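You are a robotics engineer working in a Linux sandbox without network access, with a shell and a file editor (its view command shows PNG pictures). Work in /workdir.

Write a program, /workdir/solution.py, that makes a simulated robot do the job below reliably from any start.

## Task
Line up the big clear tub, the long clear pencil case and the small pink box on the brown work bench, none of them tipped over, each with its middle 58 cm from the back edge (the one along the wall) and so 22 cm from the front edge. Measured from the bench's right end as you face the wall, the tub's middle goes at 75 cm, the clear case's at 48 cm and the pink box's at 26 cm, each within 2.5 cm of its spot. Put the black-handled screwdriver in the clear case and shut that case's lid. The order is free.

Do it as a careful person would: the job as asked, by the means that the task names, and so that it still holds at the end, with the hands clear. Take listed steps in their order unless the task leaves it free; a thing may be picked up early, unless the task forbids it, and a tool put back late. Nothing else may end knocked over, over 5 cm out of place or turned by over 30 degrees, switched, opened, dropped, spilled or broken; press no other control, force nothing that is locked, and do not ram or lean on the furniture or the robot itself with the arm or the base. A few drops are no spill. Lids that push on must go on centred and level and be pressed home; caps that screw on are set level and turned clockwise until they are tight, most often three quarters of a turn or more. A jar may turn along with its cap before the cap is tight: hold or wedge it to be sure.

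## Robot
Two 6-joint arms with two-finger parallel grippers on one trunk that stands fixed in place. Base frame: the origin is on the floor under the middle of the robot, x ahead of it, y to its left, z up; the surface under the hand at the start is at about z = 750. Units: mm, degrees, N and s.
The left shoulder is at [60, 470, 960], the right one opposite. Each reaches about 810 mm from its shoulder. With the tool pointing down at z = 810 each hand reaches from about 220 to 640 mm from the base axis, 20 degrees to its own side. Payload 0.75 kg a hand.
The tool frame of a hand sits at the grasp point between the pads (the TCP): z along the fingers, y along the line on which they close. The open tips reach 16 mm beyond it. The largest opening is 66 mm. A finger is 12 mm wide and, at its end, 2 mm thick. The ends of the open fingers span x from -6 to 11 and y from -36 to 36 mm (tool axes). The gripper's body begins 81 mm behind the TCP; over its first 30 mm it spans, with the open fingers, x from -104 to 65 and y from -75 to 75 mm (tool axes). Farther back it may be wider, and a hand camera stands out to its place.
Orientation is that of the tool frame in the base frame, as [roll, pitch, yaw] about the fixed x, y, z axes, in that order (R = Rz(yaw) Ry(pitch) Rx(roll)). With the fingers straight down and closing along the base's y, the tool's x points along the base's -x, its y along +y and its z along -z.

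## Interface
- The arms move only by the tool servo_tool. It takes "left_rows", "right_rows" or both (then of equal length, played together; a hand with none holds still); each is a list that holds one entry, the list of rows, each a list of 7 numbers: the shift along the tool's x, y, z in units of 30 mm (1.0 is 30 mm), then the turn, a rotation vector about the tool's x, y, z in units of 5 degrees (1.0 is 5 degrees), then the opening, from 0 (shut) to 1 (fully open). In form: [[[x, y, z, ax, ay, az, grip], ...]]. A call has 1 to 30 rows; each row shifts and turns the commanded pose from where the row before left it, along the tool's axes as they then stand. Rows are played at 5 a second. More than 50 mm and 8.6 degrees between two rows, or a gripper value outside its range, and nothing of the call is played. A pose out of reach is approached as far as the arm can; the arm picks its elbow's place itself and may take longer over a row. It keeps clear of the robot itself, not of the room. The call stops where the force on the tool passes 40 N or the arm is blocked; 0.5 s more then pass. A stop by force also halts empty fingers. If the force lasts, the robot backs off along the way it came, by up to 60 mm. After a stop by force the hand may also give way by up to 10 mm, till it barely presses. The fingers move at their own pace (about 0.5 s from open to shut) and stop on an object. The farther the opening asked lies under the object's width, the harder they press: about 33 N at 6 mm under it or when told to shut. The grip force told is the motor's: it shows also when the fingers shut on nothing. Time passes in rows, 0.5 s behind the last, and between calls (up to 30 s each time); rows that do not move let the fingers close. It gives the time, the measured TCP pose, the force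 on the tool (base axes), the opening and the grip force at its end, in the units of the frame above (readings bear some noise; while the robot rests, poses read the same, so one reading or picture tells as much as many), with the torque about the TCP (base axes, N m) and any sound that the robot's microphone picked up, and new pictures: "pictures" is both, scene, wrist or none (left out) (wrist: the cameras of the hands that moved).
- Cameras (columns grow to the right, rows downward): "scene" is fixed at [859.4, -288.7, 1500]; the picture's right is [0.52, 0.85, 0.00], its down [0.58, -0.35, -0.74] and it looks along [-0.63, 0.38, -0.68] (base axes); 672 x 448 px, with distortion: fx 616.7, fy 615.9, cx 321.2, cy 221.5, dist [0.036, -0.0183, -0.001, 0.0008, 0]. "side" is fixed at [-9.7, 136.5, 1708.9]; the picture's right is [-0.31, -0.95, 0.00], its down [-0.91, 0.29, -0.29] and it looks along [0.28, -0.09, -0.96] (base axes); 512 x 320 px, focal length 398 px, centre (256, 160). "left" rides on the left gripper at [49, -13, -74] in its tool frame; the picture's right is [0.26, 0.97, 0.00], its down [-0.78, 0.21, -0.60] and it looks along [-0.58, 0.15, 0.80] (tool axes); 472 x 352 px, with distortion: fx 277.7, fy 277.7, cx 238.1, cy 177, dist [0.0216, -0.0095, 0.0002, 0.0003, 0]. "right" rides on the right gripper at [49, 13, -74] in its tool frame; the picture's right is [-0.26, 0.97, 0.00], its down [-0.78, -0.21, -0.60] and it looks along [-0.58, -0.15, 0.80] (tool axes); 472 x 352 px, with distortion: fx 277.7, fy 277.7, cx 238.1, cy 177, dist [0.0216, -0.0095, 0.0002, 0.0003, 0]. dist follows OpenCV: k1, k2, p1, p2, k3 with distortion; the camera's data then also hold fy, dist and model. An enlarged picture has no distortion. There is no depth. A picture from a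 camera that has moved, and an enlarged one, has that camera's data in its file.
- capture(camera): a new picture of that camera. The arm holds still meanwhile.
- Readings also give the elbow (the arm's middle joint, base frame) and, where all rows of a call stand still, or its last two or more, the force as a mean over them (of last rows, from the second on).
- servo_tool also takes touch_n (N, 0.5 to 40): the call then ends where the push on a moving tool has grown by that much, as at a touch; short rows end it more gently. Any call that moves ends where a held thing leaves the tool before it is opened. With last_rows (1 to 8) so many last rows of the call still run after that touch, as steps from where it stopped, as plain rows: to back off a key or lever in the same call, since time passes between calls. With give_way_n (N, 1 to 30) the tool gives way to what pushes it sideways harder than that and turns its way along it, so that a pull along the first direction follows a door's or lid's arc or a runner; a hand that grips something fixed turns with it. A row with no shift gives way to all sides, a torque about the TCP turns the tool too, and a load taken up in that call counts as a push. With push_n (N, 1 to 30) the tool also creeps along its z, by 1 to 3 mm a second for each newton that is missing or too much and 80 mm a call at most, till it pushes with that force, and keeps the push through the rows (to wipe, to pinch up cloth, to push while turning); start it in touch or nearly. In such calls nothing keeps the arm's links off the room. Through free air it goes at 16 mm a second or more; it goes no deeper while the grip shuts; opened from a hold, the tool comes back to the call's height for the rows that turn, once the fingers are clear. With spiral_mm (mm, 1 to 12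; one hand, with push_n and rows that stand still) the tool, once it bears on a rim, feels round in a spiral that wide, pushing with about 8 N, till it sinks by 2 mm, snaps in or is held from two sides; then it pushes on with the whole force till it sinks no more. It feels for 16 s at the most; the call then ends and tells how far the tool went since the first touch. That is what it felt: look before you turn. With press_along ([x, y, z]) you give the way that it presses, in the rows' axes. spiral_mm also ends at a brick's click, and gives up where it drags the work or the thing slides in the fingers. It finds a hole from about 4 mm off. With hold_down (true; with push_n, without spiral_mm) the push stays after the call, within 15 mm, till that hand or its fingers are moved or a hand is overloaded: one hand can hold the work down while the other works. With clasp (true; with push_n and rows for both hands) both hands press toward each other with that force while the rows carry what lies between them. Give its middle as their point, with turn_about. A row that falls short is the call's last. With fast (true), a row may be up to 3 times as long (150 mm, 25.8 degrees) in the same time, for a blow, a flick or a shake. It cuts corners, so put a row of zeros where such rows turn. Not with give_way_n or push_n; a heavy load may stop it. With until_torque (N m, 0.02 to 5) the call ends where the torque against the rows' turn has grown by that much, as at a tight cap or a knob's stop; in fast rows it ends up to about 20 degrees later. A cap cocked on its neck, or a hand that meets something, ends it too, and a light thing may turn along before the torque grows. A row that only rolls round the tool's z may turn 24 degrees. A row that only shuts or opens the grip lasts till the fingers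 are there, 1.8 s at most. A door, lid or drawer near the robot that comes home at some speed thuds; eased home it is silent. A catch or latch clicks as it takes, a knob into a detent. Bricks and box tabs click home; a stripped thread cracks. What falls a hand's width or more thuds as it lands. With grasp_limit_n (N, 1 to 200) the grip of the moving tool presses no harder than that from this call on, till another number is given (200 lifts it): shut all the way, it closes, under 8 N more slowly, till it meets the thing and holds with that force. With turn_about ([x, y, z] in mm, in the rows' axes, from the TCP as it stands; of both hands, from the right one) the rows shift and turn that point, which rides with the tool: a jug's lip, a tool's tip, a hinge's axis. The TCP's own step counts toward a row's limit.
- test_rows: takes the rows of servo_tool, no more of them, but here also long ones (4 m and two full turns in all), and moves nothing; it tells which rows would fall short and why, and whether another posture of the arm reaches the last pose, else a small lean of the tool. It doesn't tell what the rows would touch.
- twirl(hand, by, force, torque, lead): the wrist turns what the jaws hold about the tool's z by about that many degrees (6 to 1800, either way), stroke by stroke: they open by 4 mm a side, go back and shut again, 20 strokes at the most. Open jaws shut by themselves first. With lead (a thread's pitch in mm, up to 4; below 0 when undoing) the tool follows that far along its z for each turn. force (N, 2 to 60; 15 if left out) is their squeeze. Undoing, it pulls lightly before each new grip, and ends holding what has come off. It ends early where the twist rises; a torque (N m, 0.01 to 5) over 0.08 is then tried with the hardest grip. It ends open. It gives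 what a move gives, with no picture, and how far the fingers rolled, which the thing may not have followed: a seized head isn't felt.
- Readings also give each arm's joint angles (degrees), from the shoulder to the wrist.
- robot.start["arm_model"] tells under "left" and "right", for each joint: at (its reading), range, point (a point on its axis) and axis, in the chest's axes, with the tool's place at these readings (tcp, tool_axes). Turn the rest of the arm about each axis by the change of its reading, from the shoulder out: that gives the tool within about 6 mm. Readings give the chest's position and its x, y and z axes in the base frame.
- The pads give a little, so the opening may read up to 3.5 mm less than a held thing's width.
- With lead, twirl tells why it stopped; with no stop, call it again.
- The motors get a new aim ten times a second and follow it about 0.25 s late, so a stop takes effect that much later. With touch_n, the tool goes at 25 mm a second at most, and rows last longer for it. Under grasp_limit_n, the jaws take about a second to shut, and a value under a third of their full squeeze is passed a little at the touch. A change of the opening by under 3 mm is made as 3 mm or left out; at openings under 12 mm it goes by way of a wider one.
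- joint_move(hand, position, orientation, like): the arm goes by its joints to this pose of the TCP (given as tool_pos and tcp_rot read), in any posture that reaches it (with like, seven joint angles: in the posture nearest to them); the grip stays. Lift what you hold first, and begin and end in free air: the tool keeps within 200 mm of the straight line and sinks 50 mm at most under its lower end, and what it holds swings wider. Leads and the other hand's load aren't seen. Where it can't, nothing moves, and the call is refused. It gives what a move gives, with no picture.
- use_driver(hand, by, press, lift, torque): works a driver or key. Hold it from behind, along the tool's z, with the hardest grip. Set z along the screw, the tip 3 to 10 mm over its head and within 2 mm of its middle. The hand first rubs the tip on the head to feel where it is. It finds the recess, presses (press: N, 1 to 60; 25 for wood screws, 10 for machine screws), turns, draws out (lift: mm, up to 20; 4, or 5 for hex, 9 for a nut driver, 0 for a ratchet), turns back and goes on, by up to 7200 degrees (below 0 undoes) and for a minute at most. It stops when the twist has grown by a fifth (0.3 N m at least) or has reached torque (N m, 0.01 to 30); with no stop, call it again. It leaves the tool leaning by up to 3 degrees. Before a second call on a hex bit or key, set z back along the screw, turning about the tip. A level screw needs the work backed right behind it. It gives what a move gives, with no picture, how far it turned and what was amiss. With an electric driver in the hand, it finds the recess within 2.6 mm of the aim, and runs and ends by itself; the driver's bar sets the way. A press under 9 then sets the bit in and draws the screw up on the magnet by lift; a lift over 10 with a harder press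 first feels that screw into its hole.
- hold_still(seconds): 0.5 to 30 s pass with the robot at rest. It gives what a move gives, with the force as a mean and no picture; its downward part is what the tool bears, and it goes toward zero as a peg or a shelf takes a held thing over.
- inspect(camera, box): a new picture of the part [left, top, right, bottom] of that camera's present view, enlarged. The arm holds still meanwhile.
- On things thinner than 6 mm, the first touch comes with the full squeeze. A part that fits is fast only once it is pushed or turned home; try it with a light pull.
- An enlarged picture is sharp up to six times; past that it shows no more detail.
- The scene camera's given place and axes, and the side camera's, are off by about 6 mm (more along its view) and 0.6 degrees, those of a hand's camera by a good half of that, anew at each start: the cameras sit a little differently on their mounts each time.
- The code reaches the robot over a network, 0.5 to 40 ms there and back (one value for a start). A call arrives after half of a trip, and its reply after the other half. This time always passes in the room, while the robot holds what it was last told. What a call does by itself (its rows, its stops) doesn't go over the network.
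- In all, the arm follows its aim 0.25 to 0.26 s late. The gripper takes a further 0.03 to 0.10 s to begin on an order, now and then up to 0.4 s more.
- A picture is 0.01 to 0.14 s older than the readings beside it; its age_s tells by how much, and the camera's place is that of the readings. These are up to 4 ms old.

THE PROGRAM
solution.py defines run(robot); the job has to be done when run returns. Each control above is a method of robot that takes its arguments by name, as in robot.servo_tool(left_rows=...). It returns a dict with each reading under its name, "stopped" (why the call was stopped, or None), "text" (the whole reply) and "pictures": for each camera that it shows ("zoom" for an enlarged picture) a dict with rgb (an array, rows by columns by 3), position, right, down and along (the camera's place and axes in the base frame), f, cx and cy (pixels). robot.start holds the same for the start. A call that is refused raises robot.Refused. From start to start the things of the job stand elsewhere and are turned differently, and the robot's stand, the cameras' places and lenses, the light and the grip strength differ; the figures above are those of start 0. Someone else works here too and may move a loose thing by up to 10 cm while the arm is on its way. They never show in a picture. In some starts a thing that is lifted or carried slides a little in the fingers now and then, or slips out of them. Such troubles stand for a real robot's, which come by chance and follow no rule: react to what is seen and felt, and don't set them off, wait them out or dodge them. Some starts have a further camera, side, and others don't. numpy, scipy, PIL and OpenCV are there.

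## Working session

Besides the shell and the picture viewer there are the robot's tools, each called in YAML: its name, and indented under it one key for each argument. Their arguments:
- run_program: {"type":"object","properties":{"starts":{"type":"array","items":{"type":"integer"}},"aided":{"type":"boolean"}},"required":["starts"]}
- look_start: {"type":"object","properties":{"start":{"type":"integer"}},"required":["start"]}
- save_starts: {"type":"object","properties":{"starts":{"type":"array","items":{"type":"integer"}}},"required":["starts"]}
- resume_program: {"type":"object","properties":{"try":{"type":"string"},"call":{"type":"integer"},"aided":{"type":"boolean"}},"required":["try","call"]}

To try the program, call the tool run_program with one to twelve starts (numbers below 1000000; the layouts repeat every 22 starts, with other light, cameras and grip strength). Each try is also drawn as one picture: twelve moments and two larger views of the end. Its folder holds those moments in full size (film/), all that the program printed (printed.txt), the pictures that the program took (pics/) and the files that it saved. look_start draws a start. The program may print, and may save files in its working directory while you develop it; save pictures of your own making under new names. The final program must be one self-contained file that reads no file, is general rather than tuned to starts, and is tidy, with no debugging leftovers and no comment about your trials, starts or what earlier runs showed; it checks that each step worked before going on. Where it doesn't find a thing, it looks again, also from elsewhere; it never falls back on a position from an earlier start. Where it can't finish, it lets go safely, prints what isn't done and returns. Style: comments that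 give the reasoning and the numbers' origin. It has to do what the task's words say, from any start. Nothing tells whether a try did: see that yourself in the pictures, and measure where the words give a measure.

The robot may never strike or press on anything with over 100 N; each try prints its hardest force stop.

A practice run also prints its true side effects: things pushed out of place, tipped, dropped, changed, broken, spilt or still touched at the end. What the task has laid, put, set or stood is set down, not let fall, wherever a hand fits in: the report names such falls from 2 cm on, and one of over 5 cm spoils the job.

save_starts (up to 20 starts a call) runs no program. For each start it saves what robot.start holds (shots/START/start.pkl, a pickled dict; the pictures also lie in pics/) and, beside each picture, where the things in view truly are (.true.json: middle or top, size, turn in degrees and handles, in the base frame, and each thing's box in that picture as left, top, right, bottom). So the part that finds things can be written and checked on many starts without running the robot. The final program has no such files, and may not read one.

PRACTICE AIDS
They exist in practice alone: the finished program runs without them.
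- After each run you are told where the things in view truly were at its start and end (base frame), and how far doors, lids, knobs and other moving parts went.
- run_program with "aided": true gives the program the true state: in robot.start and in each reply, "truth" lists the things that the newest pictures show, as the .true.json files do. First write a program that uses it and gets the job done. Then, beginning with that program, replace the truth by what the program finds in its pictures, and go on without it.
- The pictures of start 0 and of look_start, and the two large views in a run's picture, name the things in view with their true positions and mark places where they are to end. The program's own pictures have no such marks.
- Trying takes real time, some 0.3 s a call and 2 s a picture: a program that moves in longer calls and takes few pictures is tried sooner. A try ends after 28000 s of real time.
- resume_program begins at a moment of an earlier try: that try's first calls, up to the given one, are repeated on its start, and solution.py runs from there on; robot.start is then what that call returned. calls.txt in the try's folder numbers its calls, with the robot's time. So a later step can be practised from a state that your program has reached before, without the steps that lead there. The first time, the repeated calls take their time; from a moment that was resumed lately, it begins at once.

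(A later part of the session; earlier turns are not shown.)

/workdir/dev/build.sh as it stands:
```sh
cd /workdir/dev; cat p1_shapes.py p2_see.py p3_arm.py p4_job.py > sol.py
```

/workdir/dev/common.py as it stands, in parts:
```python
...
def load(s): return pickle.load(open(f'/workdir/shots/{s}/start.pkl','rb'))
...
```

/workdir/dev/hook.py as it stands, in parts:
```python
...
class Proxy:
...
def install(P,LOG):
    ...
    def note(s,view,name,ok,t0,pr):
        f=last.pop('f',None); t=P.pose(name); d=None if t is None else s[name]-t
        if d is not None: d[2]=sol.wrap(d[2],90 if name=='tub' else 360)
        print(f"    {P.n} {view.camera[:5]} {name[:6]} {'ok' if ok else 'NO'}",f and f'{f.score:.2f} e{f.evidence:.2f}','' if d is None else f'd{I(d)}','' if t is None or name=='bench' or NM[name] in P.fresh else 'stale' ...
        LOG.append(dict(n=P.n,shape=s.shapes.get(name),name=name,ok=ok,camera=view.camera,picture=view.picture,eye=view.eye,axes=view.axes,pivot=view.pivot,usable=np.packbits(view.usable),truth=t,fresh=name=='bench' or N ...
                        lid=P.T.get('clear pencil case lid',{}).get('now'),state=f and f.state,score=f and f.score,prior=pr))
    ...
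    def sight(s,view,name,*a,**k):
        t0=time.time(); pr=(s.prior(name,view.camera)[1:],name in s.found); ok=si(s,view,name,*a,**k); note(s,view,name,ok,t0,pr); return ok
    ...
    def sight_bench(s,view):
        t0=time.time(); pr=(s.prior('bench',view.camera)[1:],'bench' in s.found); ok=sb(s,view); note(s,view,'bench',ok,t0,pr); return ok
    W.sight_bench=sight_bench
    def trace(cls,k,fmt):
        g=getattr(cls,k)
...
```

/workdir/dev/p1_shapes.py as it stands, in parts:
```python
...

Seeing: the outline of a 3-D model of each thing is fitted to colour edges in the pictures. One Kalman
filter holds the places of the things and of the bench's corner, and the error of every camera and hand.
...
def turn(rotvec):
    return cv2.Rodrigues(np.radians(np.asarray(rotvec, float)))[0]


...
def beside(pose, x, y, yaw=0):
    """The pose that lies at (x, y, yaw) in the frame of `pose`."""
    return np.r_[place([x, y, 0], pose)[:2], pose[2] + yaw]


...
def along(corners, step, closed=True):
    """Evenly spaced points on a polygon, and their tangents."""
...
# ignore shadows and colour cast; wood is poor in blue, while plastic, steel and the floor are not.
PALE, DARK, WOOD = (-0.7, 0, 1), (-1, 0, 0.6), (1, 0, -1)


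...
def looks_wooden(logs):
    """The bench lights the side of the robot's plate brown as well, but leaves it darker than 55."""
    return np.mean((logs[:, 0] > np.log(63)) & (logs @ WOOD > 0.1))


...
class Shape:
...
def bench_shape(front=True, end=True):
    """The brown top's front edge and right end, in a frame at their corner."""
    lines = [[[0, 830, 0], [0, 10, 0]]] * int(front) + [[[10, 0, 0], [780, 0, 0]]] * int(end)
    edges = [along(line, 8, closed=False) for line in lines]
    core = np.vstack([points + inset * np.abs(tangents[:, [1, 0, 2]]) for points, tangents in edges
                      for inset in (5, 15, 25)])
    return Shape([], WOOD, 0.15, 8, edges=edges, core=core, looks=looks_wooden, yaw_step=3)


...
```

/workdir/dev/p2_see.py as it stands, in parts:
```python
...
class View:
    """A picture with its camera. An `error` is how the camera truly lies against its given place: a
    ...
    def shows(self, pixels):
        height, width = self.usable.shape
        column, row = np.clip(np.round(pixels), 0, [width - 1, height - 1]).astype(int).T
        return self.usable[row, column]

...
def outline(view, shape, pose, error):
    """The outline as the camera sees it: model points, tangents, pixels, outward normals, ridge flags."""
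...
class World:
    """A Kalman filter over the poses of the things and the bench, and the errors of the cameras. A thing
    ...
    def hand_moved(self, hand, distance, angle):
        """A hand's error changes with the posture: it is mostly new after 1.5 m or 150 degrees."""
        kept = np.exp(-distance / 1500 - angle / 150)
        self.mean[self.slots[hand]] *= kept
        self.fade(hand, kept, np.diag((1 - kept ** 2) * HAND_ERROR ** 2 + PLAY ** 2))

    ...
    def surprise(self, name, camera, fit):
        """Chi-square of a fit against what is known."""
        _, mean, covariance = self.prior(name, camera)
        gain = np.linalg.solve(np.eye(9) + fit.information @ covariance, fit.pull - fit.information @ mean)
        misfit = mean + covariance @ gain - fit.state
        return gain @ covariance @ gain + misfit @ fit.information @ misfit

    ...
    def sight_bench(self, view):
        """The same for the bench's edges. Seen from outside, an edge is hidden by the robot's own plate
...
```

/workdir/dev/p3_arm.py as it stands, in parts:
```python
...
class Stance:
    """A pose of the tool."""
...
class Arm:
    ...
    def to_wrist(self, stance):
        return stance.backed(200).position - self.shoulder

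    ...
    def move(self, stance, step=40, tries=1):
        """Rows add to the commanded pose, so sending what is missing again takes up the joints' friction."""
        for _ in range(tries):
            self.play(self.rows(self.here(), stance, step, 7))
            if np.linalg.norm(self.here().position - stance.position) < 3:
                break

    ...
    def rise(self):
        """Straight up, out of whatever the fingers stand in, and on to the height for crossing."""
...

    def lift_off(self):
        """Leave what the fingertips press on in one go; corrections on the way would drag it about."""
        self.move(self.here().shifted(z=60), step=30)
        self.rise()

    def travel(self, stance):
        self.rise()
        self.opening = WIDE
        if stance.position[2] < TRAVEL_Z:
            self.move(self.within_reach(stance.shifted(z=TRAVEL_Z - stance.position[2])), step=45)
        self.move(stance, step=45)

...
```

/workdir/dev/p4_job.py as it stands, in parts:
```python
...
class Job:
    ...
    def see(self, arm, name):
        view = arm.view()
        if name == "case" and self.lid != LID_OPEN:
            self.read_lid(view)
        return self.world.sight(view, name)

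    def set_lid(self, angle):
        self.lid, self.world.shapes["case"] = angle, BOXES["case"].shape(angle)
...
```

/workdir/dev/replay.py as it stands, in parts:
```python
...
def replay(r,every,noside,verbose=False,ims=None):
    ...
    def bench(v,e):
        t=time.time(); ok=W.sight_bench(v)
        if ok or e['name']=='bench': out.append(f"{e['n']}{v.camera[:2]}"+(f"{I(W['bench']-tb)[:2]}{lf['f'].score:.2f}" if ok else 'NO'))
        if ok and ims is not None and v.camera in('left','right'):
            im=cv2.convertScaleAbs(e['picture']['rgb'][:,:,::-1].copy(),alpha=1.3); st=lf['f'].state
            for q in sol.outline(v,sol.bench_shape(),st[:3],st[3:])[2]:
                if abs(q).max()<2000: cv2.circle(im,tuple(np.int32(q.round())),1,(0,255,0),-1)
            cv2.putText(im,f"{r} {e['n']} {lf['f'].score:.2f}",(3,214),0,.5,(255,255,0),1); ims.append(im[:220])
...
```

```bash
cd /workdir/dev; python replay.py every v show 016_start10 017_start8 016_start1 | tr -d "'"
```

```text
13ri[-26,11]0.65 16ri[-11,16]0.56 19sc[-9,15]0.71 20si[-7,12]0.59 22leNO 25leNO 200ri[-6,7]0.64 231ri[-5,5]0.69 235le[-5,6]0.55 263sc[-5,6]0.73 264si[-4,4]0.79
016_start10 bench [-4, 4, 0] rel last {case: [6, -18], pink: [-2, -7], tub: [2, -9]} max {case: [6, 20], pink: [2, 16], tub: [4, 16]}
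13ri[-9,-6]0.57 16ri[-5,-6]0.70 18sc[-2,-8]0.68 19si[0,-8]0.54 21leNO 24leNO 140ri[1,-9]0.56 258ri[1,-2]0.52 291le[1,-1]0.71 350sc[1,-1]0.63 351si[1,0]0.56 433sc[3,0]0.63 434si[2,0]0.56
017_start8 bench [2, 0, 0] rel last {case: [-11, -4], pink: [1, -5], tub: [-5, -2]} max {case: [11, 13], pink: [2, 5], tub: [5, 4]}
13ri[-23,-3]0.59 16ri[-14,-1]0.67 19sc[-12,1]0.80 20si[-6,2]0.66 22leNO 25leNO 32ri[-3,1]0.59 85le[-3,2]0.74 88le[-3,1]0.66 91le[-3,2]0.71 204ri[-3,2]0.62 225ri[-2,1]0.61 229ri[-2,2]0.63 258ri[-3,2]0.68 262le[-2,2]0.51 295sc[-2,2]0.79 296si[-1,2]0.66
016_start1 bench [-1, 3, 0] rel last {case: [10, -5], pink: [-1, -4], tub: [2, -2]} max {case: [10, 8], pink: [2, 4], tub: [6, 7]}
rms [5.5 7.9] mean [ 0.  -6.2] max [10.7 18.3]
rms [3.3 9. ] mean [ 0.6 -3.5] max [10.7 20.1]
```

View /tmp/a.png

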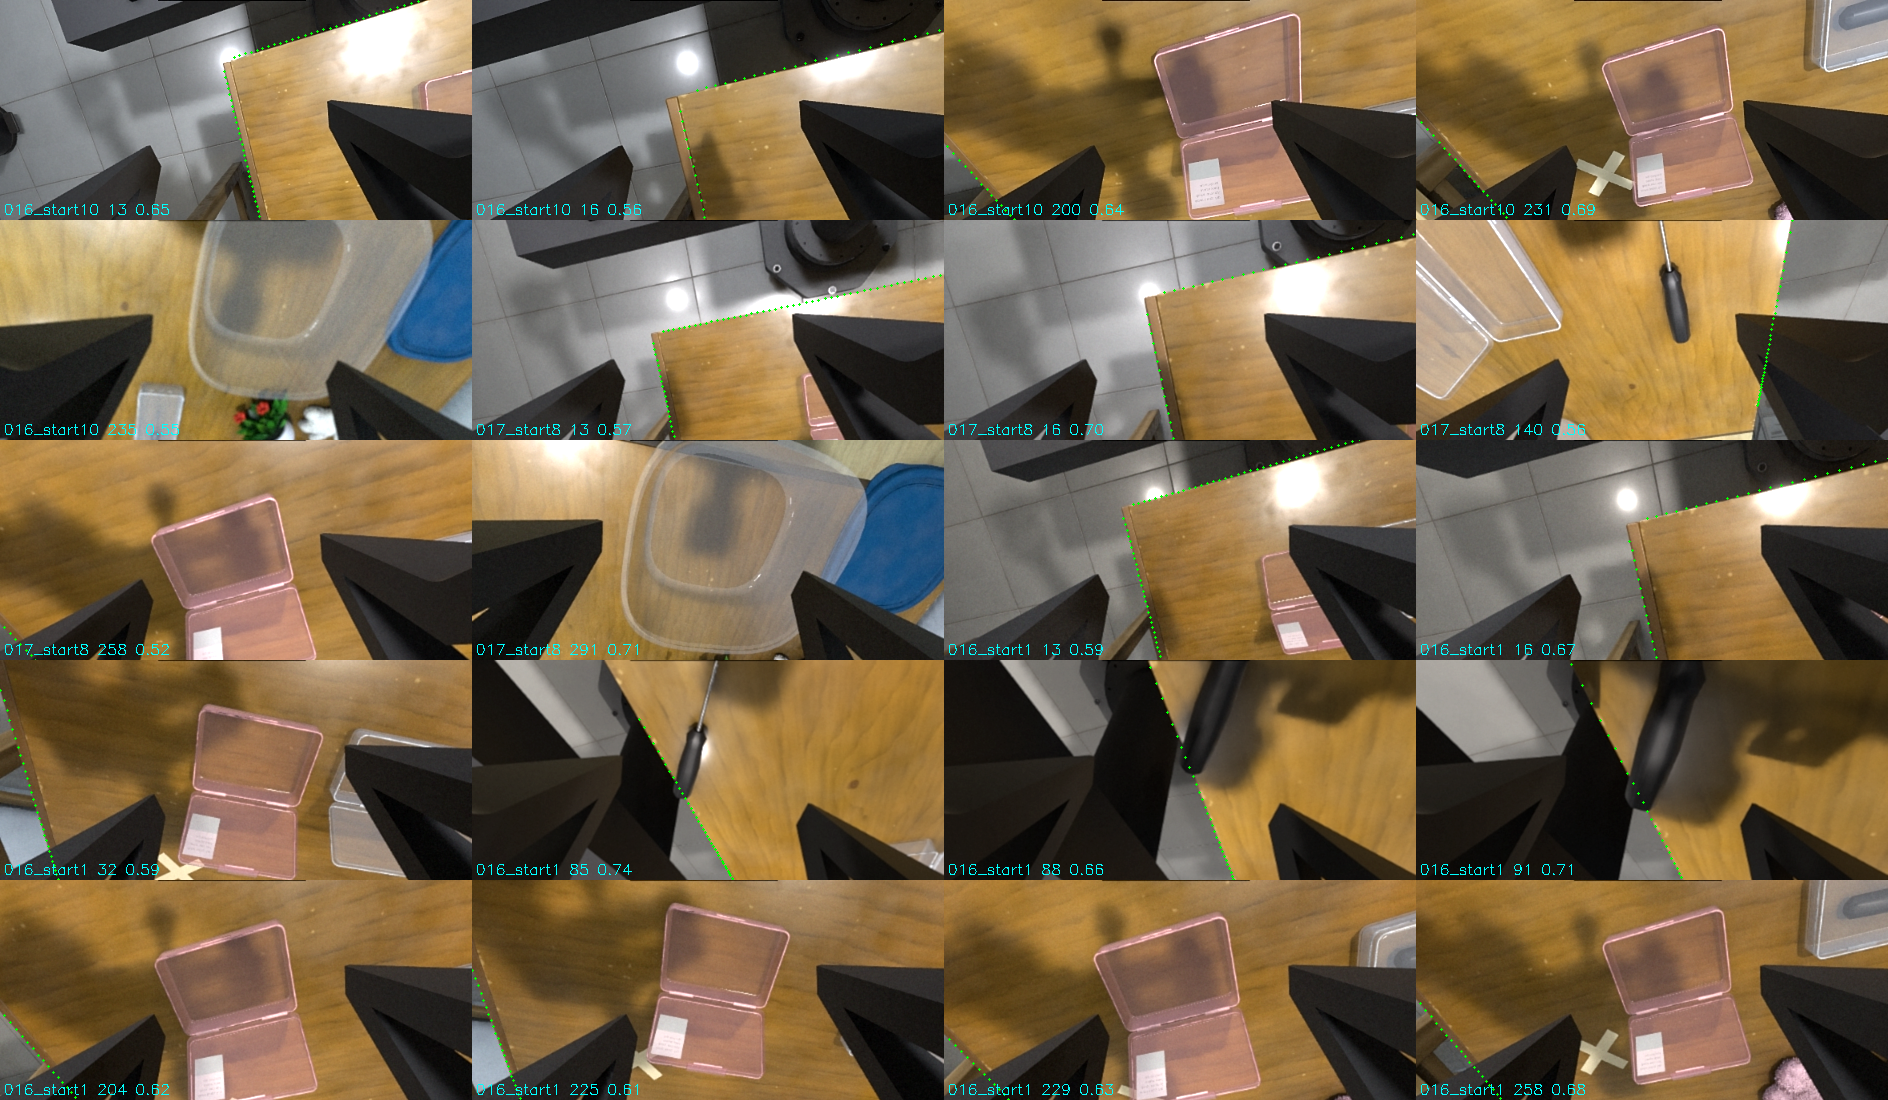

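```bash
cd /workdir/dev; python - <<'E'
s=open('p1_shapes.py').read()
s=s.replace('''    return np.mean((logs[:, 0] > np.log(63)) & (logs @ WOOD > 0.1))''','''    return min(1, np.mean((logs[:, 0] > np.log(63)) & (logs @ WOOD > 0.1)) / 0.7)   # allowing for shadows''')
s=s.replace("return Shape([], WOOD, 0.15, 8,","return Shape([], WOOD, 0.22, 8,")
open('p1_shapes.py','w').write(s)
s=open('replay.py').read()
s=s.replace("        t=time.time(); ok=W.sight_bench(v)\n","""        if 'cand' in sys.argv and v.camera in('left','right'):
            f0=W.fits
            def fits(*a):
                F=list(f0(*a)); seen=[]
                for f in sorted(F,key=lambda f:-f.evidence):
                    k=(round(f.score,1),round(f.evidence,2))
                    if k not in [x[0] for x in seen] and f.score>.35: seen.append((k,f))
                if seen: print(r,e['n'],*[f"| {f.score:.2f} e{f.evidence:.2f} n{v.shows(sol.outline(v,a[2],f.state[:3],f.state[3:])[2]).sum()} s{W.surprise('bench',v.camera,f):.0f}" for k,f in seen[:3]])
                return F
            W.fits=fits
        ok=W.sight_bench(v); W.__dict__.pop('fits',None)
""")
open('replay.py','w').write(s)
E
sh build.sh; python replay.py every cand 016_start10 017_start8 017_start0 017_start3| tr -d "'"
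```

```text
016_start10 13 | 0.58 e0.52 n86 s11 | 0.55 e0.50 n66 s8 | 0.55 e0.49 n67 s8
016_start10 16 | 0.47 e0.45 n54 s5 | 0.38 e0.42 n56 s5
016_start10 22 | 0.44 e0.44 n37 s0 | 0.42 e0.43 n40 s1
016_start10 25 | 0.47 e0.45 n22 s1 | 0.46 e0.44 n23 s1
016_start10 200 | 0.59 e0.49 n30 s9 | 0.58 e0.48 n30 s10 | 0.50 e0.47 n33 s13
016_start10 231 | 0.64 e0.52 n45 s3 | 0.63 e0.51 n45 s2 | 0.58 e0.50 n46 s2
016_start10 235 | 0.52 e0.48 n99 s1 | 0.49 e0.47 n96 s1 | 0.39 e0.45 n106 s3
016_start10 bench [-4, 2, 0] rel last {case: [5, -23], pink: [-3, -6], tub: [1, -7]} max {case: [5, 24], pink: [3, 20], tub: [3, 19]}
017_start8 13 | 0.48 e0.46 n94 s15 | 0.37 e0.40 n69 s10 | 0.36 e0.39 n67 s10
017_start8 16 | 0.64 e0.52 n55 s2 | 0.35 e0.45 n50 s6 | 0.47 e0.45 n54 s4
017_start8 21 | 0.44 e0.44 n28 s1
017_start8 140 | 0.50 e0.45 n13 s0
017_start8 258 | 0.47 e0.45 n15 s3 | 0.46 e0.44 n14 s3 | 0.36 e0.43 n20 s4
017_start8 291 | 0.60 e0.49 n44 s0 | 0.37 e0.44 n29 s1 | 0.35 e0.43 n31 s1
017_start8 bench [2, 0, 0] rel last {case: [-11, -4], pink: [1, -5], tub: [-5, -2]} max {case: [11, 13], pink: [2, 5], tub: [5, 4]}
017_start0 13 | 0.73 e0.58 n80 s12 | 0.61 e0.52 n68 s11 | 0.55 e0.52 n70 s12
017_start0 16 | 0.60 e0.51 n56 s1 | 0.63 e0.49 n56 s2 | 0.53 e0.46 n55 s2
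017_start0 21 | 0.56 e0.44 n31 s2 | 0.55 e0.43 n29 s2 | 0.41 e0.43 n38 s2
017_start0 24 | 0.53 e0.47 n30 s1 | 0.51 e0.46 n28 s1
017_start0 30 | 0.70 e0.58 n76 s1 | 0.60 e0.56 n77 s10 | 0.48 e0.53 n83 s38
017_start0 200 | 0.67 e0.54 n51 s1 | 0.66 e0.53 n49 s1 | 0.49 e0.51 n56 s8
017_start0 229 | 0.67 e0.52 n40 s1 | 0.59 e0.50 n41 s7
017_start0 233 | 0.73 e0.59 n83 s1
017_start0 bench [-2, 1, 0] rel last {case: [6, -2], pink: [-1, -3], tub: [-1, -8]} max {case: [6, 8], pink: [1, 3], tub: [2, 8]}
017_start3 13 | 0.58 e0.51 n82 s15 | 0.57 e0.50 n81 s15 | 0.54 e0.49 n75 s12
017_start3 16 | 0.56 e0.47 n45 s9 | 0.46 e0.46 n51 s1
017_start3 22 | 0.37 e0.41 n38 s3 | 0.42 e0.33 n29 s4 | 0.41 e0.32 n27 s4
017_start3 25 | 0.52 e0.46 n22 s2 | 0.50 e0.45 n20 s2
017_start3 31 | 0.62 e0.52 n58 s2 | 0.48 e0.50 n66 s8 | 0.39 e0.48 n71 s19
017_start3 54 | 0.56 e0.47 n23 s1 | 0.55 e0.47 n26 s1 | 0.43 e0.46 n32 s5
017_start3 57 | 0.57 e0.46 n12 s0
017_start3 95 | 0.60 e0.57 n135 s1 | 0.59 e0.56 n129 s2 | 0.37 e0.35 n124 s39
017_start3 98 | 0.69 e0.60 n100 s0 | 0.67 e0.59 n98 s2
017_start3 101 | 0.73 e0.57 n63 s0
017_start3 205 | 0.51 e0.46 n27 s4 | 0.39 e0.44 n33 s6
017_start3 239 | 0.59 e0.53 n96 s0 | 0.54 e0.53 n99 s3 | 0.51 e0.52 n101 s5
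017_start3 bench [1, 6, 0] rel last {case: [-4, 1], pink: [3, -4], tub: [0, 0]} max {case: [9, 5], pink: [3, 4], tub: [1, 1]}
rms [4.5 7.9] mean [-0.7 -5.2] max [10.7 22.6]
rms [2.8 8.9] mean [ 0.3 -3.4] max [10.7 24.4]
```

```bash
cd /workdir/dev; cat > t8.py <<'E'
from data import *
L=pickle.load(open(f'/workdir/runs/016_start10/log.pkl','rb')); W=sol.World()
for e in L[:2]:
    v=sol.View(e['camera'],e['picture'],e['eye'],e['axes'],e['pivot']); v.usable=np.unpackbits(e['usable'])[:v.usable.size].reshape(v.usable.shape).astype(bool)
    if e['n']==13: W.sight_bench(v); p=v.pivot; print(W['bench'],W['right'].round(1)); continue
    W.hand_moved('right',np.linalg.norm(v.pivot-p),0); sh=sol.bench_shape()
    im=cv2.resize(e['picture']['rgb'][:,:,::-1].copy(),None,fx=2,fy=2)
    for x,y in sol.product((0,14,28,42),(15,0,-15,-30)):
        for f in W.fits(v,'bench',sh,[sol.beside(W['bench'],x,y)]):
            print(x,y,f.state.round(1),round(f.score,2),round(W.surprise('bench','right',f)))
            for q in sol.outline(v,sh,f.state[:3],f.state[3:])[2]:
                if abs(q).max()<2000: cv2.circle(im,tuple(np.int32(2*q+.5)),1,(0,255,0),-1)
    for q in sol.outline(v,sh,W['bench'],W['right'])[2]:
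        if abs(q).max()<2000: cv2.circle(im,tuple(np.int32(2*q+.5)),2,(0,0,255),-1)
    cv2.imwrite('/tmp/a.png',im); print(e['truth'])
E
python t8.py
```

```text
[ 205.16079423 -438.04143716    0.53507154] [-1.5  0.9  0.   0.   0.  -0. ]
0 15 [ 2.061e+02 -4.297e+02 -1.200e+00 -1.000e+00  1.000e+00 -1.000e-01
 -1.000e-01  4.000e-01 -1.000e-01] 0.24 2
0 0 [ 2.086e+02 -4.422e+02  2.500e+00 -1.100e+00  1.000e+00 -3.000e-01
 -2.000e-01  2.000e-01 -0.000e+00] 0.18 2
0 -15 [ 2.086e+02 -4.571e+02  2.400e+00 -1.100e+00  1.000e+00 -3.000e-01
 -2.000e-01  2.000e-01 -0.000e+00] 0.13 7
0 -30 [ 2.076e+02 -4.657e+02 -6.000e-01 -1.500e+00  9.000e-01  1.000e-01
 -1.000e-01 -1.000e-01  1.000e-01] 0.07 15
14 15 [ 2.175e+02 -4.300e+02 -1.200e+00 -1.100e+00  1.000e+00 -0.000e+00
  1.000e-01  4.000e-01 -1.000e-01] 0.47 5
14 0 [ 2.182e+02 -4.325e+02 -1.000e+00 -1.700e+00  7.000e-01  2.000e-01
  1.000e-01 -3.000e-01  1.000e-01] 0.47 5
14 -15 [ 2.185e+02 -4.499e+02 -9.000e-01 -1.500e+00  7.000e-01  2.000e-01
  1.000e-01 -2.000e-01  0.000e+00] 0.38 5
14 -30 [ 2.183e+02 -4.652e+02 -9.000e-01 -1.500e+00  7.000e-01  2.000e-01
  1.000e-01 -2.000e-01  0.000e+00] 0.18 16
28 15 [ 2.332e+02 -4.301e+02 -1.200e+00 -1.000e+00  1.000e+00  0.000e+00
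 -0.000e+00  4.000e-01 -1.000e-01] 0.21 13
28 0 [ 2.323e+02 -4.427e+02  2.900e+00 -1.100e+00  6.000e-01 -2.000e-01
  1.000e-01  3.000e-01 -1.000e-01] 0.22 9
28 -15 [ 2.323e+02 -4.565e+02  2.600e+00 -1.200e+00  5.000e-01 -2.000e-01
  1.000e-01  2.000e-01 -1.000e-01] 0.22 10
28 -30 [ 2.341e+02 -4.647e+02 -6.000e-01 -1.500e+00  8.000e-01  1.000e-01
 -0.000e+00 -2.000e-01  1.000e-01] 0.09 19
42 15 [ 2.442e+02 -4.307e+02 -8.000e-01 -1.000e+00  8.000e-01  1.000e-01
  2.000e-01  5.000e-01 -1.000e-01] 0.21 19
42 0 [ 2.441e+02 -4.330e+02 -9.000e-01 -1.600e+00  6.000e-01  2.000e-01
  2.000e-01 -3.000e-01  1.000e-01] 0.22 19
42 -15 [ 2.491e+02 -4.557e+02  2.500e+00 -1.200e+00  9.000e-01 -2.000e-01
 -1.000e-01  2.000e-01 -1.000e-01] 0.17 20
42 -30 [ 2.455e+02 -4.660e+02 -3.000e-01 -1.500e+00  7.000e-01  1.000e-01
  1.000e-01 -1.000e-01  0.000e+00] 0.09 25
[ 230. -450.    0.]
```

View /tmp/a.png

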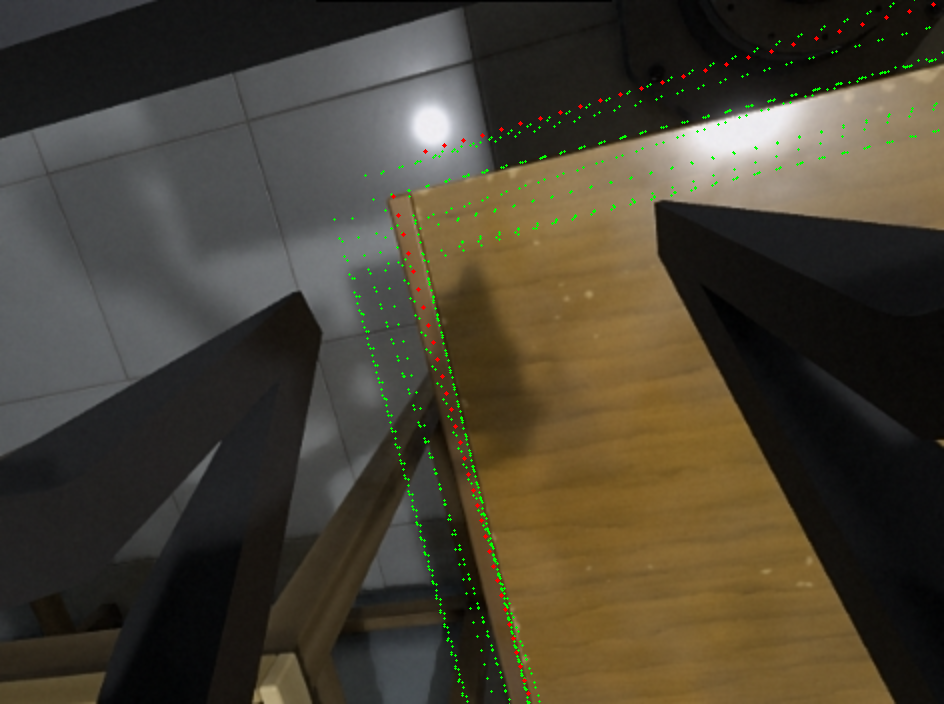

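```bash
cd /workdir/dev; python - <<'E'
s=open('p1_shapes.py').read()
s=s.replace("(1, 0, -1)\n","(1.5, 0, -1)\n")
s=s.replace("(logs @ WOOD > 0.1)","(logs[:, 0] > logs[:, 2] + 0.1)")
s=s.replace("return Shape([], WOOD, 0.22, 8,","return Shape([], WOOD, 0.2, 8,")
open('p1_shapes.py','w').write(s)
E
sh build.sh; (python replay.py every cand 016_start10 017_start8 017_start0 017_start3| tr -d "'" | awk '$2<26 || /bench/' > /tmp/r1.txt) & python replay.py every cand 015_start7 016_start1 016_start6 016_start0 | tr -d "'"| awk '$2<26 || /bench/'; wait; cat /tmp/r1.txt
```

```text
015_start7 13 | 0.79 e0.64 n87 s13 | 0.61 e0.53 n65 s8 | 0.61 e0.52 n73 s10
015_start7 16 | 0.77 e0.57 n54 s1 | 0.57 e0.49 n38 s23 | 0.53 e0.48 n54 s4
015_start7 21 | 0.66 e0.51 n34 s0
015_start7 24 | 0.59 e0.48 n20 s0 | 0.58 e0.47 n21 s0
015_start7 bench [-2, 2, 0] rel last {case: [3, 1], pink: [0, -1], tub: [5, -3]} max {case: [3, 2], pink: [1, 2], tub: [5, 3]}
016_start1 13 | 0.68 e0.58 n92 s13 | 0.60 e0.51 n73 s12 | 0.52 e0.48 n68 s12
016_start1 16 | 0.74 e0.56 n53 s4 | 0.53 e0.48 n52 s9 | 0.35 e0.44 n54 s1
016_start1 22 | 0.62 e0.50 n37 s2 | 0.61 e0.49 n33 s2
016_start1 25 | 0.59 e0.48 n25 s1
016_start1 bench [-1, 3, 0] rel last {case: [9, -5], pink: [-1, -3], tub: [0, -2]} max {case: [9, 7], pink: [2, 4], tub: [2, 5]}
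016_start6 13 | 0.69 e0.59 n94 s15 | 0.54 e0.50 n95 s19 | 0.55 e0.48 n67 s14
016_start6 16 | 0.76 e0.57 n54 s1 | 0.50 e0.47 n53 s2 | 0.35 e0.46 n53 s7
016_start6 22 | 0.68 e0.53 n43 s1 | 0.68 e0.52 n39 s1
016_start6 bench [0, 3, 0] rel last {case: [10, -2], pink: [0, -2], tub: [3, 0]} max {case: [10, 8], pink: [3, 3], tub: [4, 5]}
016_start0 13 | 0.79 e0.62 n82 s12 | 0.73 e0.59 n76 s12 | 0.66 e0.55 n68 s12
016_start0 16 | 0.74 e0.56 n56 s1 | 0.52 e0.47 n55 s4 | 0.42 e0.46 n57 s0
016_start0 21 | 0.63 e0.50 n35 s2 | 0.53 e0.47 n32 s6 | 0.37 e0.39 n28 s3
016_start0 24 | 0.62 e0.50 n30 s0 | 0.61 e0.49 n28 s0
016_start0 bench [-3, 2, 0] rel last {case: [0, -7], pink: [0, -3], tub: [0, -3]} max {case: [3, 7], pink: [0, 3], tub: [0, 3]}
016_start10 13 | 0.82 e0.65 n86 s11 | 0.72 e0.57 n70 s9 | 0.66 e0.55 n66 s8
016_start10 16 | 0.72 e0.55 n55 s4 | 0.51 e0.47 n54 s5
016_start10 22 | 0.66 e0.52 n40 s0 | 0.66 e0.51 n36 s0
016_start10 25 | 0.56 e0.47 n22 s0 | 0.55 e0.47 n24 s1
016_start10 bench [-4, 0, 0] rel last {case: [5, -7], pink: [-2, -3], tub: [1, -4]} max {case: [5, 9], pink: [2, 5], tub: [3, 4]}
017_start8 13 | 0.55 e0.50 n93 s15 | 0.43 e0.44 n69 s10 | 0.43 e0.43 n69 s10
017_start8 16 | 0.72 e0.55 n55 s2 | 0.57 e0.49 n54 s4 | 0.48 e0.46 n41 s21
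017_start8 21 | 0.59 e0.48 n27 s0
017_start8 24 | 0.54 e0.46 n19 s1
017_start8 bench [1, 1, 0] rel last {case: [-10, -5], pink: [2, -6], tub: [-4, -3]} max {case: [10, 11], pink: [3, 6], tub: [4, 4]}
017_start0 13 | 0.79 e0.62 n81 s12 | 0.78 e0.61 n81 s12 | 0.73 e0.58 n76 s12
017_start0 16 | 0.74 e0.56 n56 s2 | 0.53 e0.48 n55 s3 | 0.42 e0.46 n57 s0
017_start0 21 | 0.64 e0.51 n38 s1 | 0.63 e0.50 n36 s1 | 0.39 e0.40 n33 s2
017_start0 24 | 0.62 e0.50 n31 s0 | 0.61 e0.49 n29 s0
017_start0 bench [-2, 2, 0] rel last {case: [5, -2], pink: [-2, -3], tub: [-3, -8]} max {case: [5, 8], pink: [2, 4], tub: [3, 8]}
017_start3 13 | 0.70 e0.58 n81 s16 | 0.61 e0.52 n69 s12 | 0.58 e0.51 n69 s11
017_start3 16 | 0.69 e0.54 n51 s2 | 0.54 e0.48 n45 s8 | 0.39 e0.47 n47 s3
017_start3 22 | 0.58 e0.49 n39 s2 | 0.54 e0.47 n36 s3 | 0.43 e0.44 n40 s6
017_start3 25 | 0.49 e0.45 n24 s1 | 0.38 e0.43 n12 s2 | 0.36 e0.42 n14 s2
017_start3 bench [4, 5, 0] rel last {case: [-5, 1], pink: [-1, -4], tub: [-1, 0]} max {case: [7, 5], pink: [1, 4], tub: [1, 2]}
```

```bash
cd /workdir/dev; python - <<'E'
s=open('p3_arm.py').read()
a=s.index('    def lift_off(self):'); b=s.index('    def travel(self')
s=s[:a]+'''    def lift_off(self):
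        """Leave what the fingertips press on by swinging the whole arm up about its shoulder. In a straight
        lift the wrist would move while the shoulder still sticks, and drag the thing 10 mm along."""
        here = self.here()
        axis = np.cross(self.to_wrist(here), [0, 0, 1])
        swing = turn(7 * axis / np.linalg.norm(axis))
        self.move(Stance(self.shoulder + swing @ (here.position - self.shoulder), swing @ here.axes), step=20)
        self.rise()

'''+s[b:]
open('p3_arm.py','w').write(s)
s=open('p4_job.py').read()
s=s.replace('''        return self.world.sight(view, name)

    def set_lid''','''        if not self.world.sight(view, name):
            return False
        self.world.sight_bench(view)   # an edge in the same picture measures the thing's place directly
        return True

    def set_lid''')
open('p4_job.py','w').write(s)
s=open('hook.py').read()
s=s.replace("ok=sb(s,view); note(s,view,'bench',ok,t0,pr); return ok","ok=sb(s,view)\n        if ok or sys._getframe(1).f_code.co_name!='see': note(s,view,'bench',ok,t0,pr)\n        return ok")
open('hook.py','w').write(s)
from common import *
print([s for s in range(40) if 'side' not in load(s)['pictures']])
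E
sh build.sh; grep -n "PALE, DARK" -B3 -A1 p1_shapes.py
```

```text
[]
89-
90-# Weights on log(red, green, blue) that make a thing brighter than what surrounds it. Ratios of channels
91-# ignore shadows and colour cast; wood is poor in blue, while plastic, steel and the floor are not.
92:PALE, DARK, WOOD = (-0.7, 0, 1), (-1, 0, 0.6), (1.5, 0, -1)
93-
```

run_program:
  starts: [2,4,5,9,13,19]
  aided: true

```text
start 2: the program ran to its end; ended at 309 s after 274 calls; force stops 0; side effects: none; picture: runs/018_start2/film.png
truly, at the start (base frame, mm): clear pencil case middle [282.0, -27.0, 760.0], turned -90.0 degrees; work bench top [580.0, 110.0, 750.0], turned -90.0 degrees; screwdriver middle [273.0, 124.0, 758.0], turned -154.0 degrees; clear pencil case top [283.0, -27.0, 752.0], turned -90.0 degrees; clear pencil case lid middle [335.0, -27.0, 799.0], turned to 115.0 degrees (shut 0.0, open 115.0); storage tub middle [516.0, 231.0, 802.0], turned -6.0 degrees; pink box middle [275.0, -272.0, 761.0], turned -90.0 degrees; pink box lid middle [334.0, -272.0, 805.0], turned to 115.0 degrees (shut 0.0, open 115.0); plush flower middle [592.0, -149.0, 768.0]; artificial plant middle [583.0, -16.0, 781.0], turned -129.0 degrees; striped plush pig middle [684.0, -151.0, 776.0]; drive stick middle [712.0, -204.0, 787.0], turned to -0.0 degrees (shut 0.0, open 25.0); remote control middle [740.0, -171.0, 761.0], turned -136.0 degrees; radio car middle [739.0, -347.0, 777.0], turned 72.0 degrees; front wheels middle [756.0, -297.0, 765.0], turned to 0.0 degrees (shut 0.0, open 360.0)
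truly, at the end (base frame, mm): clear pencil case middle [397.0, -65.0, 760.0], turned -92.0 degrees; work bench top [580.0, 110.0, 750.0], turned -90.0 degrees; screwdriver middle [399.0, -63.0, 760.0], turned -91.0 degrees; clear pencil case top [397.0, -65.0, 752.0], turned -92.0 degrees; clear pencil case lid middle [395.0, -65.0, 776.0], turned to -0.0 degrees (shut 0.0, open 115.0); storage tub middle [398.0, 196.0, 802.0], turned 1.0 degrees; pink box middle [396.0, -292.0, 761.0], turned -90.0 degrees; pink box lid middle [454.0, -292.0, 805.0], turned to 115.0 degrees (shut 0.0, open 115.0)
truly, parts that move: clear pencil case lid turns from 0 (shut) to 115 (open) degrees: 115 at the start, -0 to 115 on the way, -0 at the end; pink box lid turns from 0 (shut) to 115 (open) degrees: 115 at the start, 114.9 to 115 on the way, 115 at the end; drive stick turns from 0 (shut) to 25 (open) degrees: -0 at the start, -0 to -0 on the way, -0 at the end; front wheels turns from 0 (shut) to 360 (open) degrees: 0 at the start, 0 to 0 on the way, 0 at the end; rear wheels turns from 0 (shut) to 360 (open) degrees: 0 at the start, 0 to 0 on the way, 0 at the end; light button slides from 0 (shut) to 3 (open) mm: -0 at the start, -0 to -0 on the way, -0 at the end

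start 4: the program ran to its end; ended at 398 s after 349 calls; force stops 0; side effects: none; picture: runs/018_start4/film.png
truly, at the start (base frame, mm): clear pencil case middle [298.0, -116.0, 760.0], turned -90.0 degrees; work bench top [580.0, 110.0, 750.0], turned -90.0 degrees; screwdriver middle [302.0, 187.0, 758.0], turned 151.0 degrees; clear pencil case top [299.0, -116.0, 752.0], turned -90.0 degrees; clear pencil case lid middle [351.0, -116.0, 799.0], turned to 115.0 degrees (shut 0.0, open 115.0); storage tub middle [535.0, 208.0, 802.0], turned -178.0 degrees; pink box middle [287.0, -402.0, 761.0], turned -90.0 degrees; pink box lid middle [346.0, -402.0, 805.0], turned to 115.0 degrees (shut 0.0, open 115.0); plush flower middle [592.0, -149.0, 768.0]; drive stick middle [712.0, -204.0, 787.0], turned to -0.0 degrees (shut 0.0, open 25.0); striped plush pig middle [684.0, -151.0, 776.0]; artificial plant middle [583.0, -16.0, 781.0], turned -129.0 degrees; radio car middle [739.0, -347.0, 777.0], turned 72.0 degrees; rear wheels middle [723.0, -396.0, 765.0], turned to 0.0 degrees (shut 0.0, open 360.0); front wheels middle [756.0, -297.0, 765.0], turned to 0.0 degrees (shut 0.0, open 360.0); remote control middle [740.0, -171.0, 761.0], turned -136.0 degrees
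truly, at the end (base frame, mm): clear pencil case middle [395.0, -76.0, 760.0], turned -92.0 degrees; work bench top [580.0, 110.0, 750.0], turned -90.0 degrees; screwdriver middle [400.0, -76.0, 760.0], turned 86.0 degrees; clear pencil case top [395.0, -76.0, 752.0], turned -92.0 degrees; clear pencil case lid middle [392.0, -76.0, 776.0], turned to -0.0 degrees (shut 0.0, open 115.0); storage tub middle [393.0, 200.0, 802.0], turned 180.0 degrees; pink box middle [403.0, -286.0, 761.0], turned -89.0 degrees; pink box lid middle [461.0, -285.0, 805.0], turned to 115.0 degrees (shut 0.0, open 115.0)
truly, parts that move: clear pencil case lid turns from 0 (shut) to 115 (open) degrees: 115 at the start, -0 to 115 on the way, -0 at the end; pink box lid turns from 0 (shut) to 115 (open) degrees: 115 at the start, 115 to 115 on the way, 115 at the end; drive stick turns from 0 (shut) to 25 (open) degrees: -0 at the start, -0 to -0 on the way, -0 at the end; rear wheels turns from 0 (shut) to 360 (open) degrees: 0 at the start, 0 to 0 on the way, 0 at the end; front wheels turns from 0 (shut) to 360 (open) degrees: 0 at the start, 0 to 0 on the way, 0 at the end; light button slides from 0 (shut) to 3 (open) mm: -0 at the start, -0 to -0 on the way, -0 at the end

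start 5: the program ran to its end; ended at 319 s after 286 calls; force stops 0; side effects: none; picture: runs/018_start5/film.png
truly, at the start (base frame, mm): clear pencil case middle [308.0, 14.0, 760.0], turned -90.0 degrees; work bench top [580.0, 110.0, 750.0], turned -90.0 degrees; screwdriver middle [323.0, 207.0, 758.0], turned -118.0 degrees; clear pencil case top [308.0, 14.0, 752.0], turned -90.0 degrees; clear pencil case lid middle [360.0, 14.0, 799.0], turned to 115.0 degrees (shut 0.0, open 115.0); storage tub middle [520.0, 210.0, 802.0], turned -90.0 degrees; pink box middle [339.0, -287.0, 761.0], turned -90.0 degrees; pink box lid middle [398.0, -287.0, 805.0], turned to 115.0 degrees (shut 0.0, open 115.0); plush flower middle [592.0, -149.0, 768.0]; artificial plant middle [583.0, -16.0, 781.0], turned -129.0 degrees; striped plush pig middle [684.0, -151.0, 776.0]; drive stick middle [712.0, -204.0, 787.0], turned to -0.0 degrees (shut 0.0, open 25.0); remote control middle [740.0, -171.0, 761.0], turned -136.0 degrees; radio car middle [739.0, -347.0, 777.0], turned 72.0 degrees
truly, at the end (base frame, mm): clear pencil case middle [392.0, -65.0, 760.0], turned -92.0 degrees; work bench top [580.0, 110.0, 750.0], turned -90.0 degrees; screwdriver middle [395.0, -67.0, 760.0], turned 91.0 degrees; clear pencil case top [393.0, -65.0, 752.0], turned -92.0 degrees; clear pencil case lid middle [390.0, -65.0, 776.0], turned to -0.0 degrees (shut 0.0, open 115.0); storage tub middle [394.0, 197.0, 802.0], turned -91.0 degrees; pink box middle [399.0, -288.0, 761.0], turned -90.0 degrees; pink box lid middle [458.0, -288.0, 805.0], turned to 115.0 degrees (shut 0.0, open 115.0)
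truly, parts that move: clear pencil case lid turns from 0 (shut) to 115 (open) degrees: 115 at the start, -0 to 115 on the way, -0 at the end; pink box lid turns from 0 (shut) to 115 (open) degrees: 115 at the start, 115 to 115 on the way, 115 at the end; drive stick turns from 0 (shut) to 25 (open) degrees: -0 at the start, -0 to -0 on the way, -0 at the end; rear wheels turns from 0 (shut) to 360 (open) degrees: 0 at the start, 0 to 0 on the way, 0 at the end; front wheels turns from 0 (shut) to 360 (open) degrees: 0 at the start, 0 to 0 on the way, 0 at the end; light button slides from 0 (shut) to 3 (open) mm: -0 at the start, -0 to -0 on the way, -0 at the end

start 9: the program ran to its end; ended at 462 s after 412 calls; force stops 0; side effects: none; picture: runs/018_start9/film.png
truly, at the start (base frame, mm): clear pencil case middle [286.0, -55.0, 760.0], turned -90.0 degrees; work bench top [580.0, 110.0, 750.0], turned -90.0 degrees; screwdriver middle [310.0, 183.0, 758.0], turned -35.0 degrees; clear pencil case top [286.0, -55.0, 752.0], turned -90.0 degrees; clear pencil case lid middle [338.0, -55.0, 799.0], turned to 115.0 degrees (shut 0.0, open 115.0); storage tub middle [535.0, 250.0, 802.0], turned 84.0 degrees; pink box middle [277.0, -391.0, 761.0], turned -90.0 degrees; pink box lid middle [335.0, -391.0, 805.0], turned to 115.0 degrees (shut 0.0, open 115.0); artificial plant middle [583.0, -16.0, 781.0], turned -129.0 degrees; plush flower middle [592.0, -149.0, 768.0]; striped plush pig middle [684.0, -151.0, 776.0]; drive stick middle [712.0, -204.0, 787.0], turned to -0.0 degrees (shut 0.0, open 25.0)
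truly, at the end (base frame, mm): clear pencil case middle [405.0, -67.0, 760.0], turned -89.0 degrees; work bench top [580.0, 110.0, 750.0], turned -90.0 degrees; screwdriver middle [412.0, -57.0, 760.0], turned -83.0 degrees; clear pencil case top [406.0, -67.0, 752.0], turned -89.0 degrees; clear pencil case lid middle [403.0, -67.0, 776.0], turned to -0.0 degrees (shut 0.0, open 115.0); storage tub middle [396.0, 203.0, 802.0], turned 92.0 degrees; pink box middle [404.0, -289.0, 761.0], turned -89.0 degrees; pink box lid middle [463.0, -289.0, 805.0], turned to 115.0 degrees (shut 0.0, open 115.0)
truly, parts that move: clear pencil case lid turns from 0 (shut) to 115 (open) degrees: 115 at the start, -0 to 115 on the way, -0 at the end; pink box lid turns from 0 (shut) to 115 (open) degrees: 115 at the start, 115 to 115 on the way, 115 at the end; drive stick turns from 0 (shut) to 25 (open) degrees: -0 at the start, -0 to -0 on the way, -0 at the end; rear wheels turns from 0 (shut) to 360 (open) degrees: 0 at the start, 0 to 0 on the way, 0 at the end; front wheels turns from 0 (shut) to 360 (open) degrees: 0 at the start, 0 to 0 on the way, 0 at the end

start 13: the program ran to its end; ended at 1061 s after 959 calls; force stops 0; side effects: none; picture: runs/018_start13/film.png
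truly, at the start (base frame, mm): clear pencil case middle [249.0, -97.0, 760.0], turned -90.0 degrees; work bench top [580.0, 160.0, 750.0], turned -90.0 degrees; screwdriver middle [297.0, 180.0, 758.0], turned -68.0 degrees; clear pencil case top [250.0, -97.0, 752.0], turned -90.0 degrees; clear pencil case lid middle [302.0, -97.0, 799.0], turned to 115.0 degrees (shut 0.0, open 115.0); storage tub middle [503.0, 259.0, 802.0], turned 176.0 degrees; pink box middle [277.0, -372.0, 761.0], turned -90.0 degrees; pink box lid middle [336.0, -372.0, 805.0], turned to 115.0 degrees (shut 0.0, open 115.0); artificial plant middle [583.0, 34.0, 781.0], turned -129.0 degrees; plush flower middle [592.0, -99.0, 768.0]; striped plush pig middle [684.0, -101.0, 776.0]; drive stick middle [712.0, -154.0, 787.0], turned to -0.0 degrees (shut 0.0, open 25.0)
truly, at the end (base frame, mm): clear pencil case middle [403.0, -13.0, 760.0], turned -90.0 degrees; work bench top [580.0, 160.0, 750.0], turned -90.0 degrees; screwdriver middle [352.0, 167.0, 758.0], turned -65.0 degrees; clear pencil case top [404.0, -13.0, 752.0], turned -90.0 degrees; clear pencil case lid middle [456.0, -14.0, 799.0], turned to 115.0 degrees (shut 0.0, open 115.0); storage tub middle [397.0, 314.0, 802.0], turned 179.0 degrees; pink box middle [399.0, -234.0, 761.0], turned -90.0 degrees; pink box lid middle [457.0, -234.0, 805.0], turned to 115.0 degrees (shut 0.0, open 115.0)
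truly, parts that move: clear pencil case lid turns from 0 (shut) to 115 (open) degrees: 115 at the start, 115 to 115 on the way, 115 at the end; pink box lid turns from 0 (shut) to 115 (open) degrees: 115 at the start, 114.9 to 115 on the way, 115 at the end; drive stick turns from 0 (shut) to 25 (open) degrees: -0 at the start, -0 to -0 on the way, -0 at the end; rear wheels turns from 0 (shut) to 360 (open) degrees: 0 at the start, 0 to 0 on the way, 0 at the end; front wheels turns from 0 (shut) to 360 (open) degrees: 0 at the start, 0 to 0 on the way, 0 at the end; light button slides from 0 (shut) to 3 (open) mm: -0 at the start, -0 to -0 on the way, -0 at the end; tester spring slides from 0 (shut) to 3 (open) mm: -0 at the start, -0 to -0 on the way, -0 at the end

start 19: the program ran to its end; ended at 300 s after 348 calls; force stops 0; side effects: none; picture: runs/018_start19/film.png
truly, at the start (base frame, mm): clear pencil case middle [332.0, -49.0, 760.0], turned -90.0 degrees; work bench top [630.0, 110.0, 750.0], turned -90.0 degrees; screwdriver middle [247.0, 183.0, 758.0], turned 87.0 degrees; clear pencil case top [333.0, -49.0, 752.0], turned -90.0 degrees; clear pencil case lid middle [385.0, -49.0, 799.0], turned to 115.0 degrees (shut 0.0, open 115.0); storage tub middle [567.0, 265.0, 802.0], turned 2.0 degrees; pink box middle [343.0, -246.0, 761.0], turned -90.0 degrees; pink box lid middle [402.0, -246.0, 805.0], turned to 115.0 degrees (shut 0.0, open 115.0); plush flower middle [642.0, -149.0, 768.0]; artificial plant middle [633.0, -16.0, 781.0], turned -129.0 degrees
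truly, at the end (base frame, mm): clear pencil case middle [443.0, -86.0, 760.0], turned -90.0 degrees; work bench top [630.0, 110.0, 750.0], turned -90.0 degrees; screwdriver middle [449.0, -83.0, 760.0], turned 89.0 degrees; clear pencil case top [443.0, -86.0, 752.0], turned -90.0 degrees; clear pencil case lid middle [495.0, -86.0, 799.0], turned to 115.0 degrees (shut 0.0, open 115.0); storage tub middle [448.0, 189.0, 802.0], turned 2.0 degrees; pink box middle [445.0, -299.0, 761.0], turned -89.0 degrees; pink box lid middle [504.0, -298.0, 805.0], turned to 115.0 degrees (shut 0.0, open 115.0)
truly, parts that move: clear pencil case lid turns from 0 (shut) to 115 (open) degrees: 115 at the start, 115 to 115 on the way, 115 at the end; pink box lid turns from 0 (shut) to 115 (open) degrees: 115 at the start, 115 to 115 on the way, 115 at the end; drive stick turns from 0 (shut) to 25 (open) degrees: -0 at the start, -0 to -0 on the way, -0 at the end; rear wheels turns from 0 (shut) to 360 (open) degrees: 0 at the start, 0 to 0 on the way, 0 at the end; front wheels turns from 0 (shut) to 360 (open) degrees: 0 at the start, 0 to 0 on the way, 0 at the end; light button slides from 0 (shut) to 3 (open) mm: -0 at the start, -0 to -0 on the way, -0 at the end
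```

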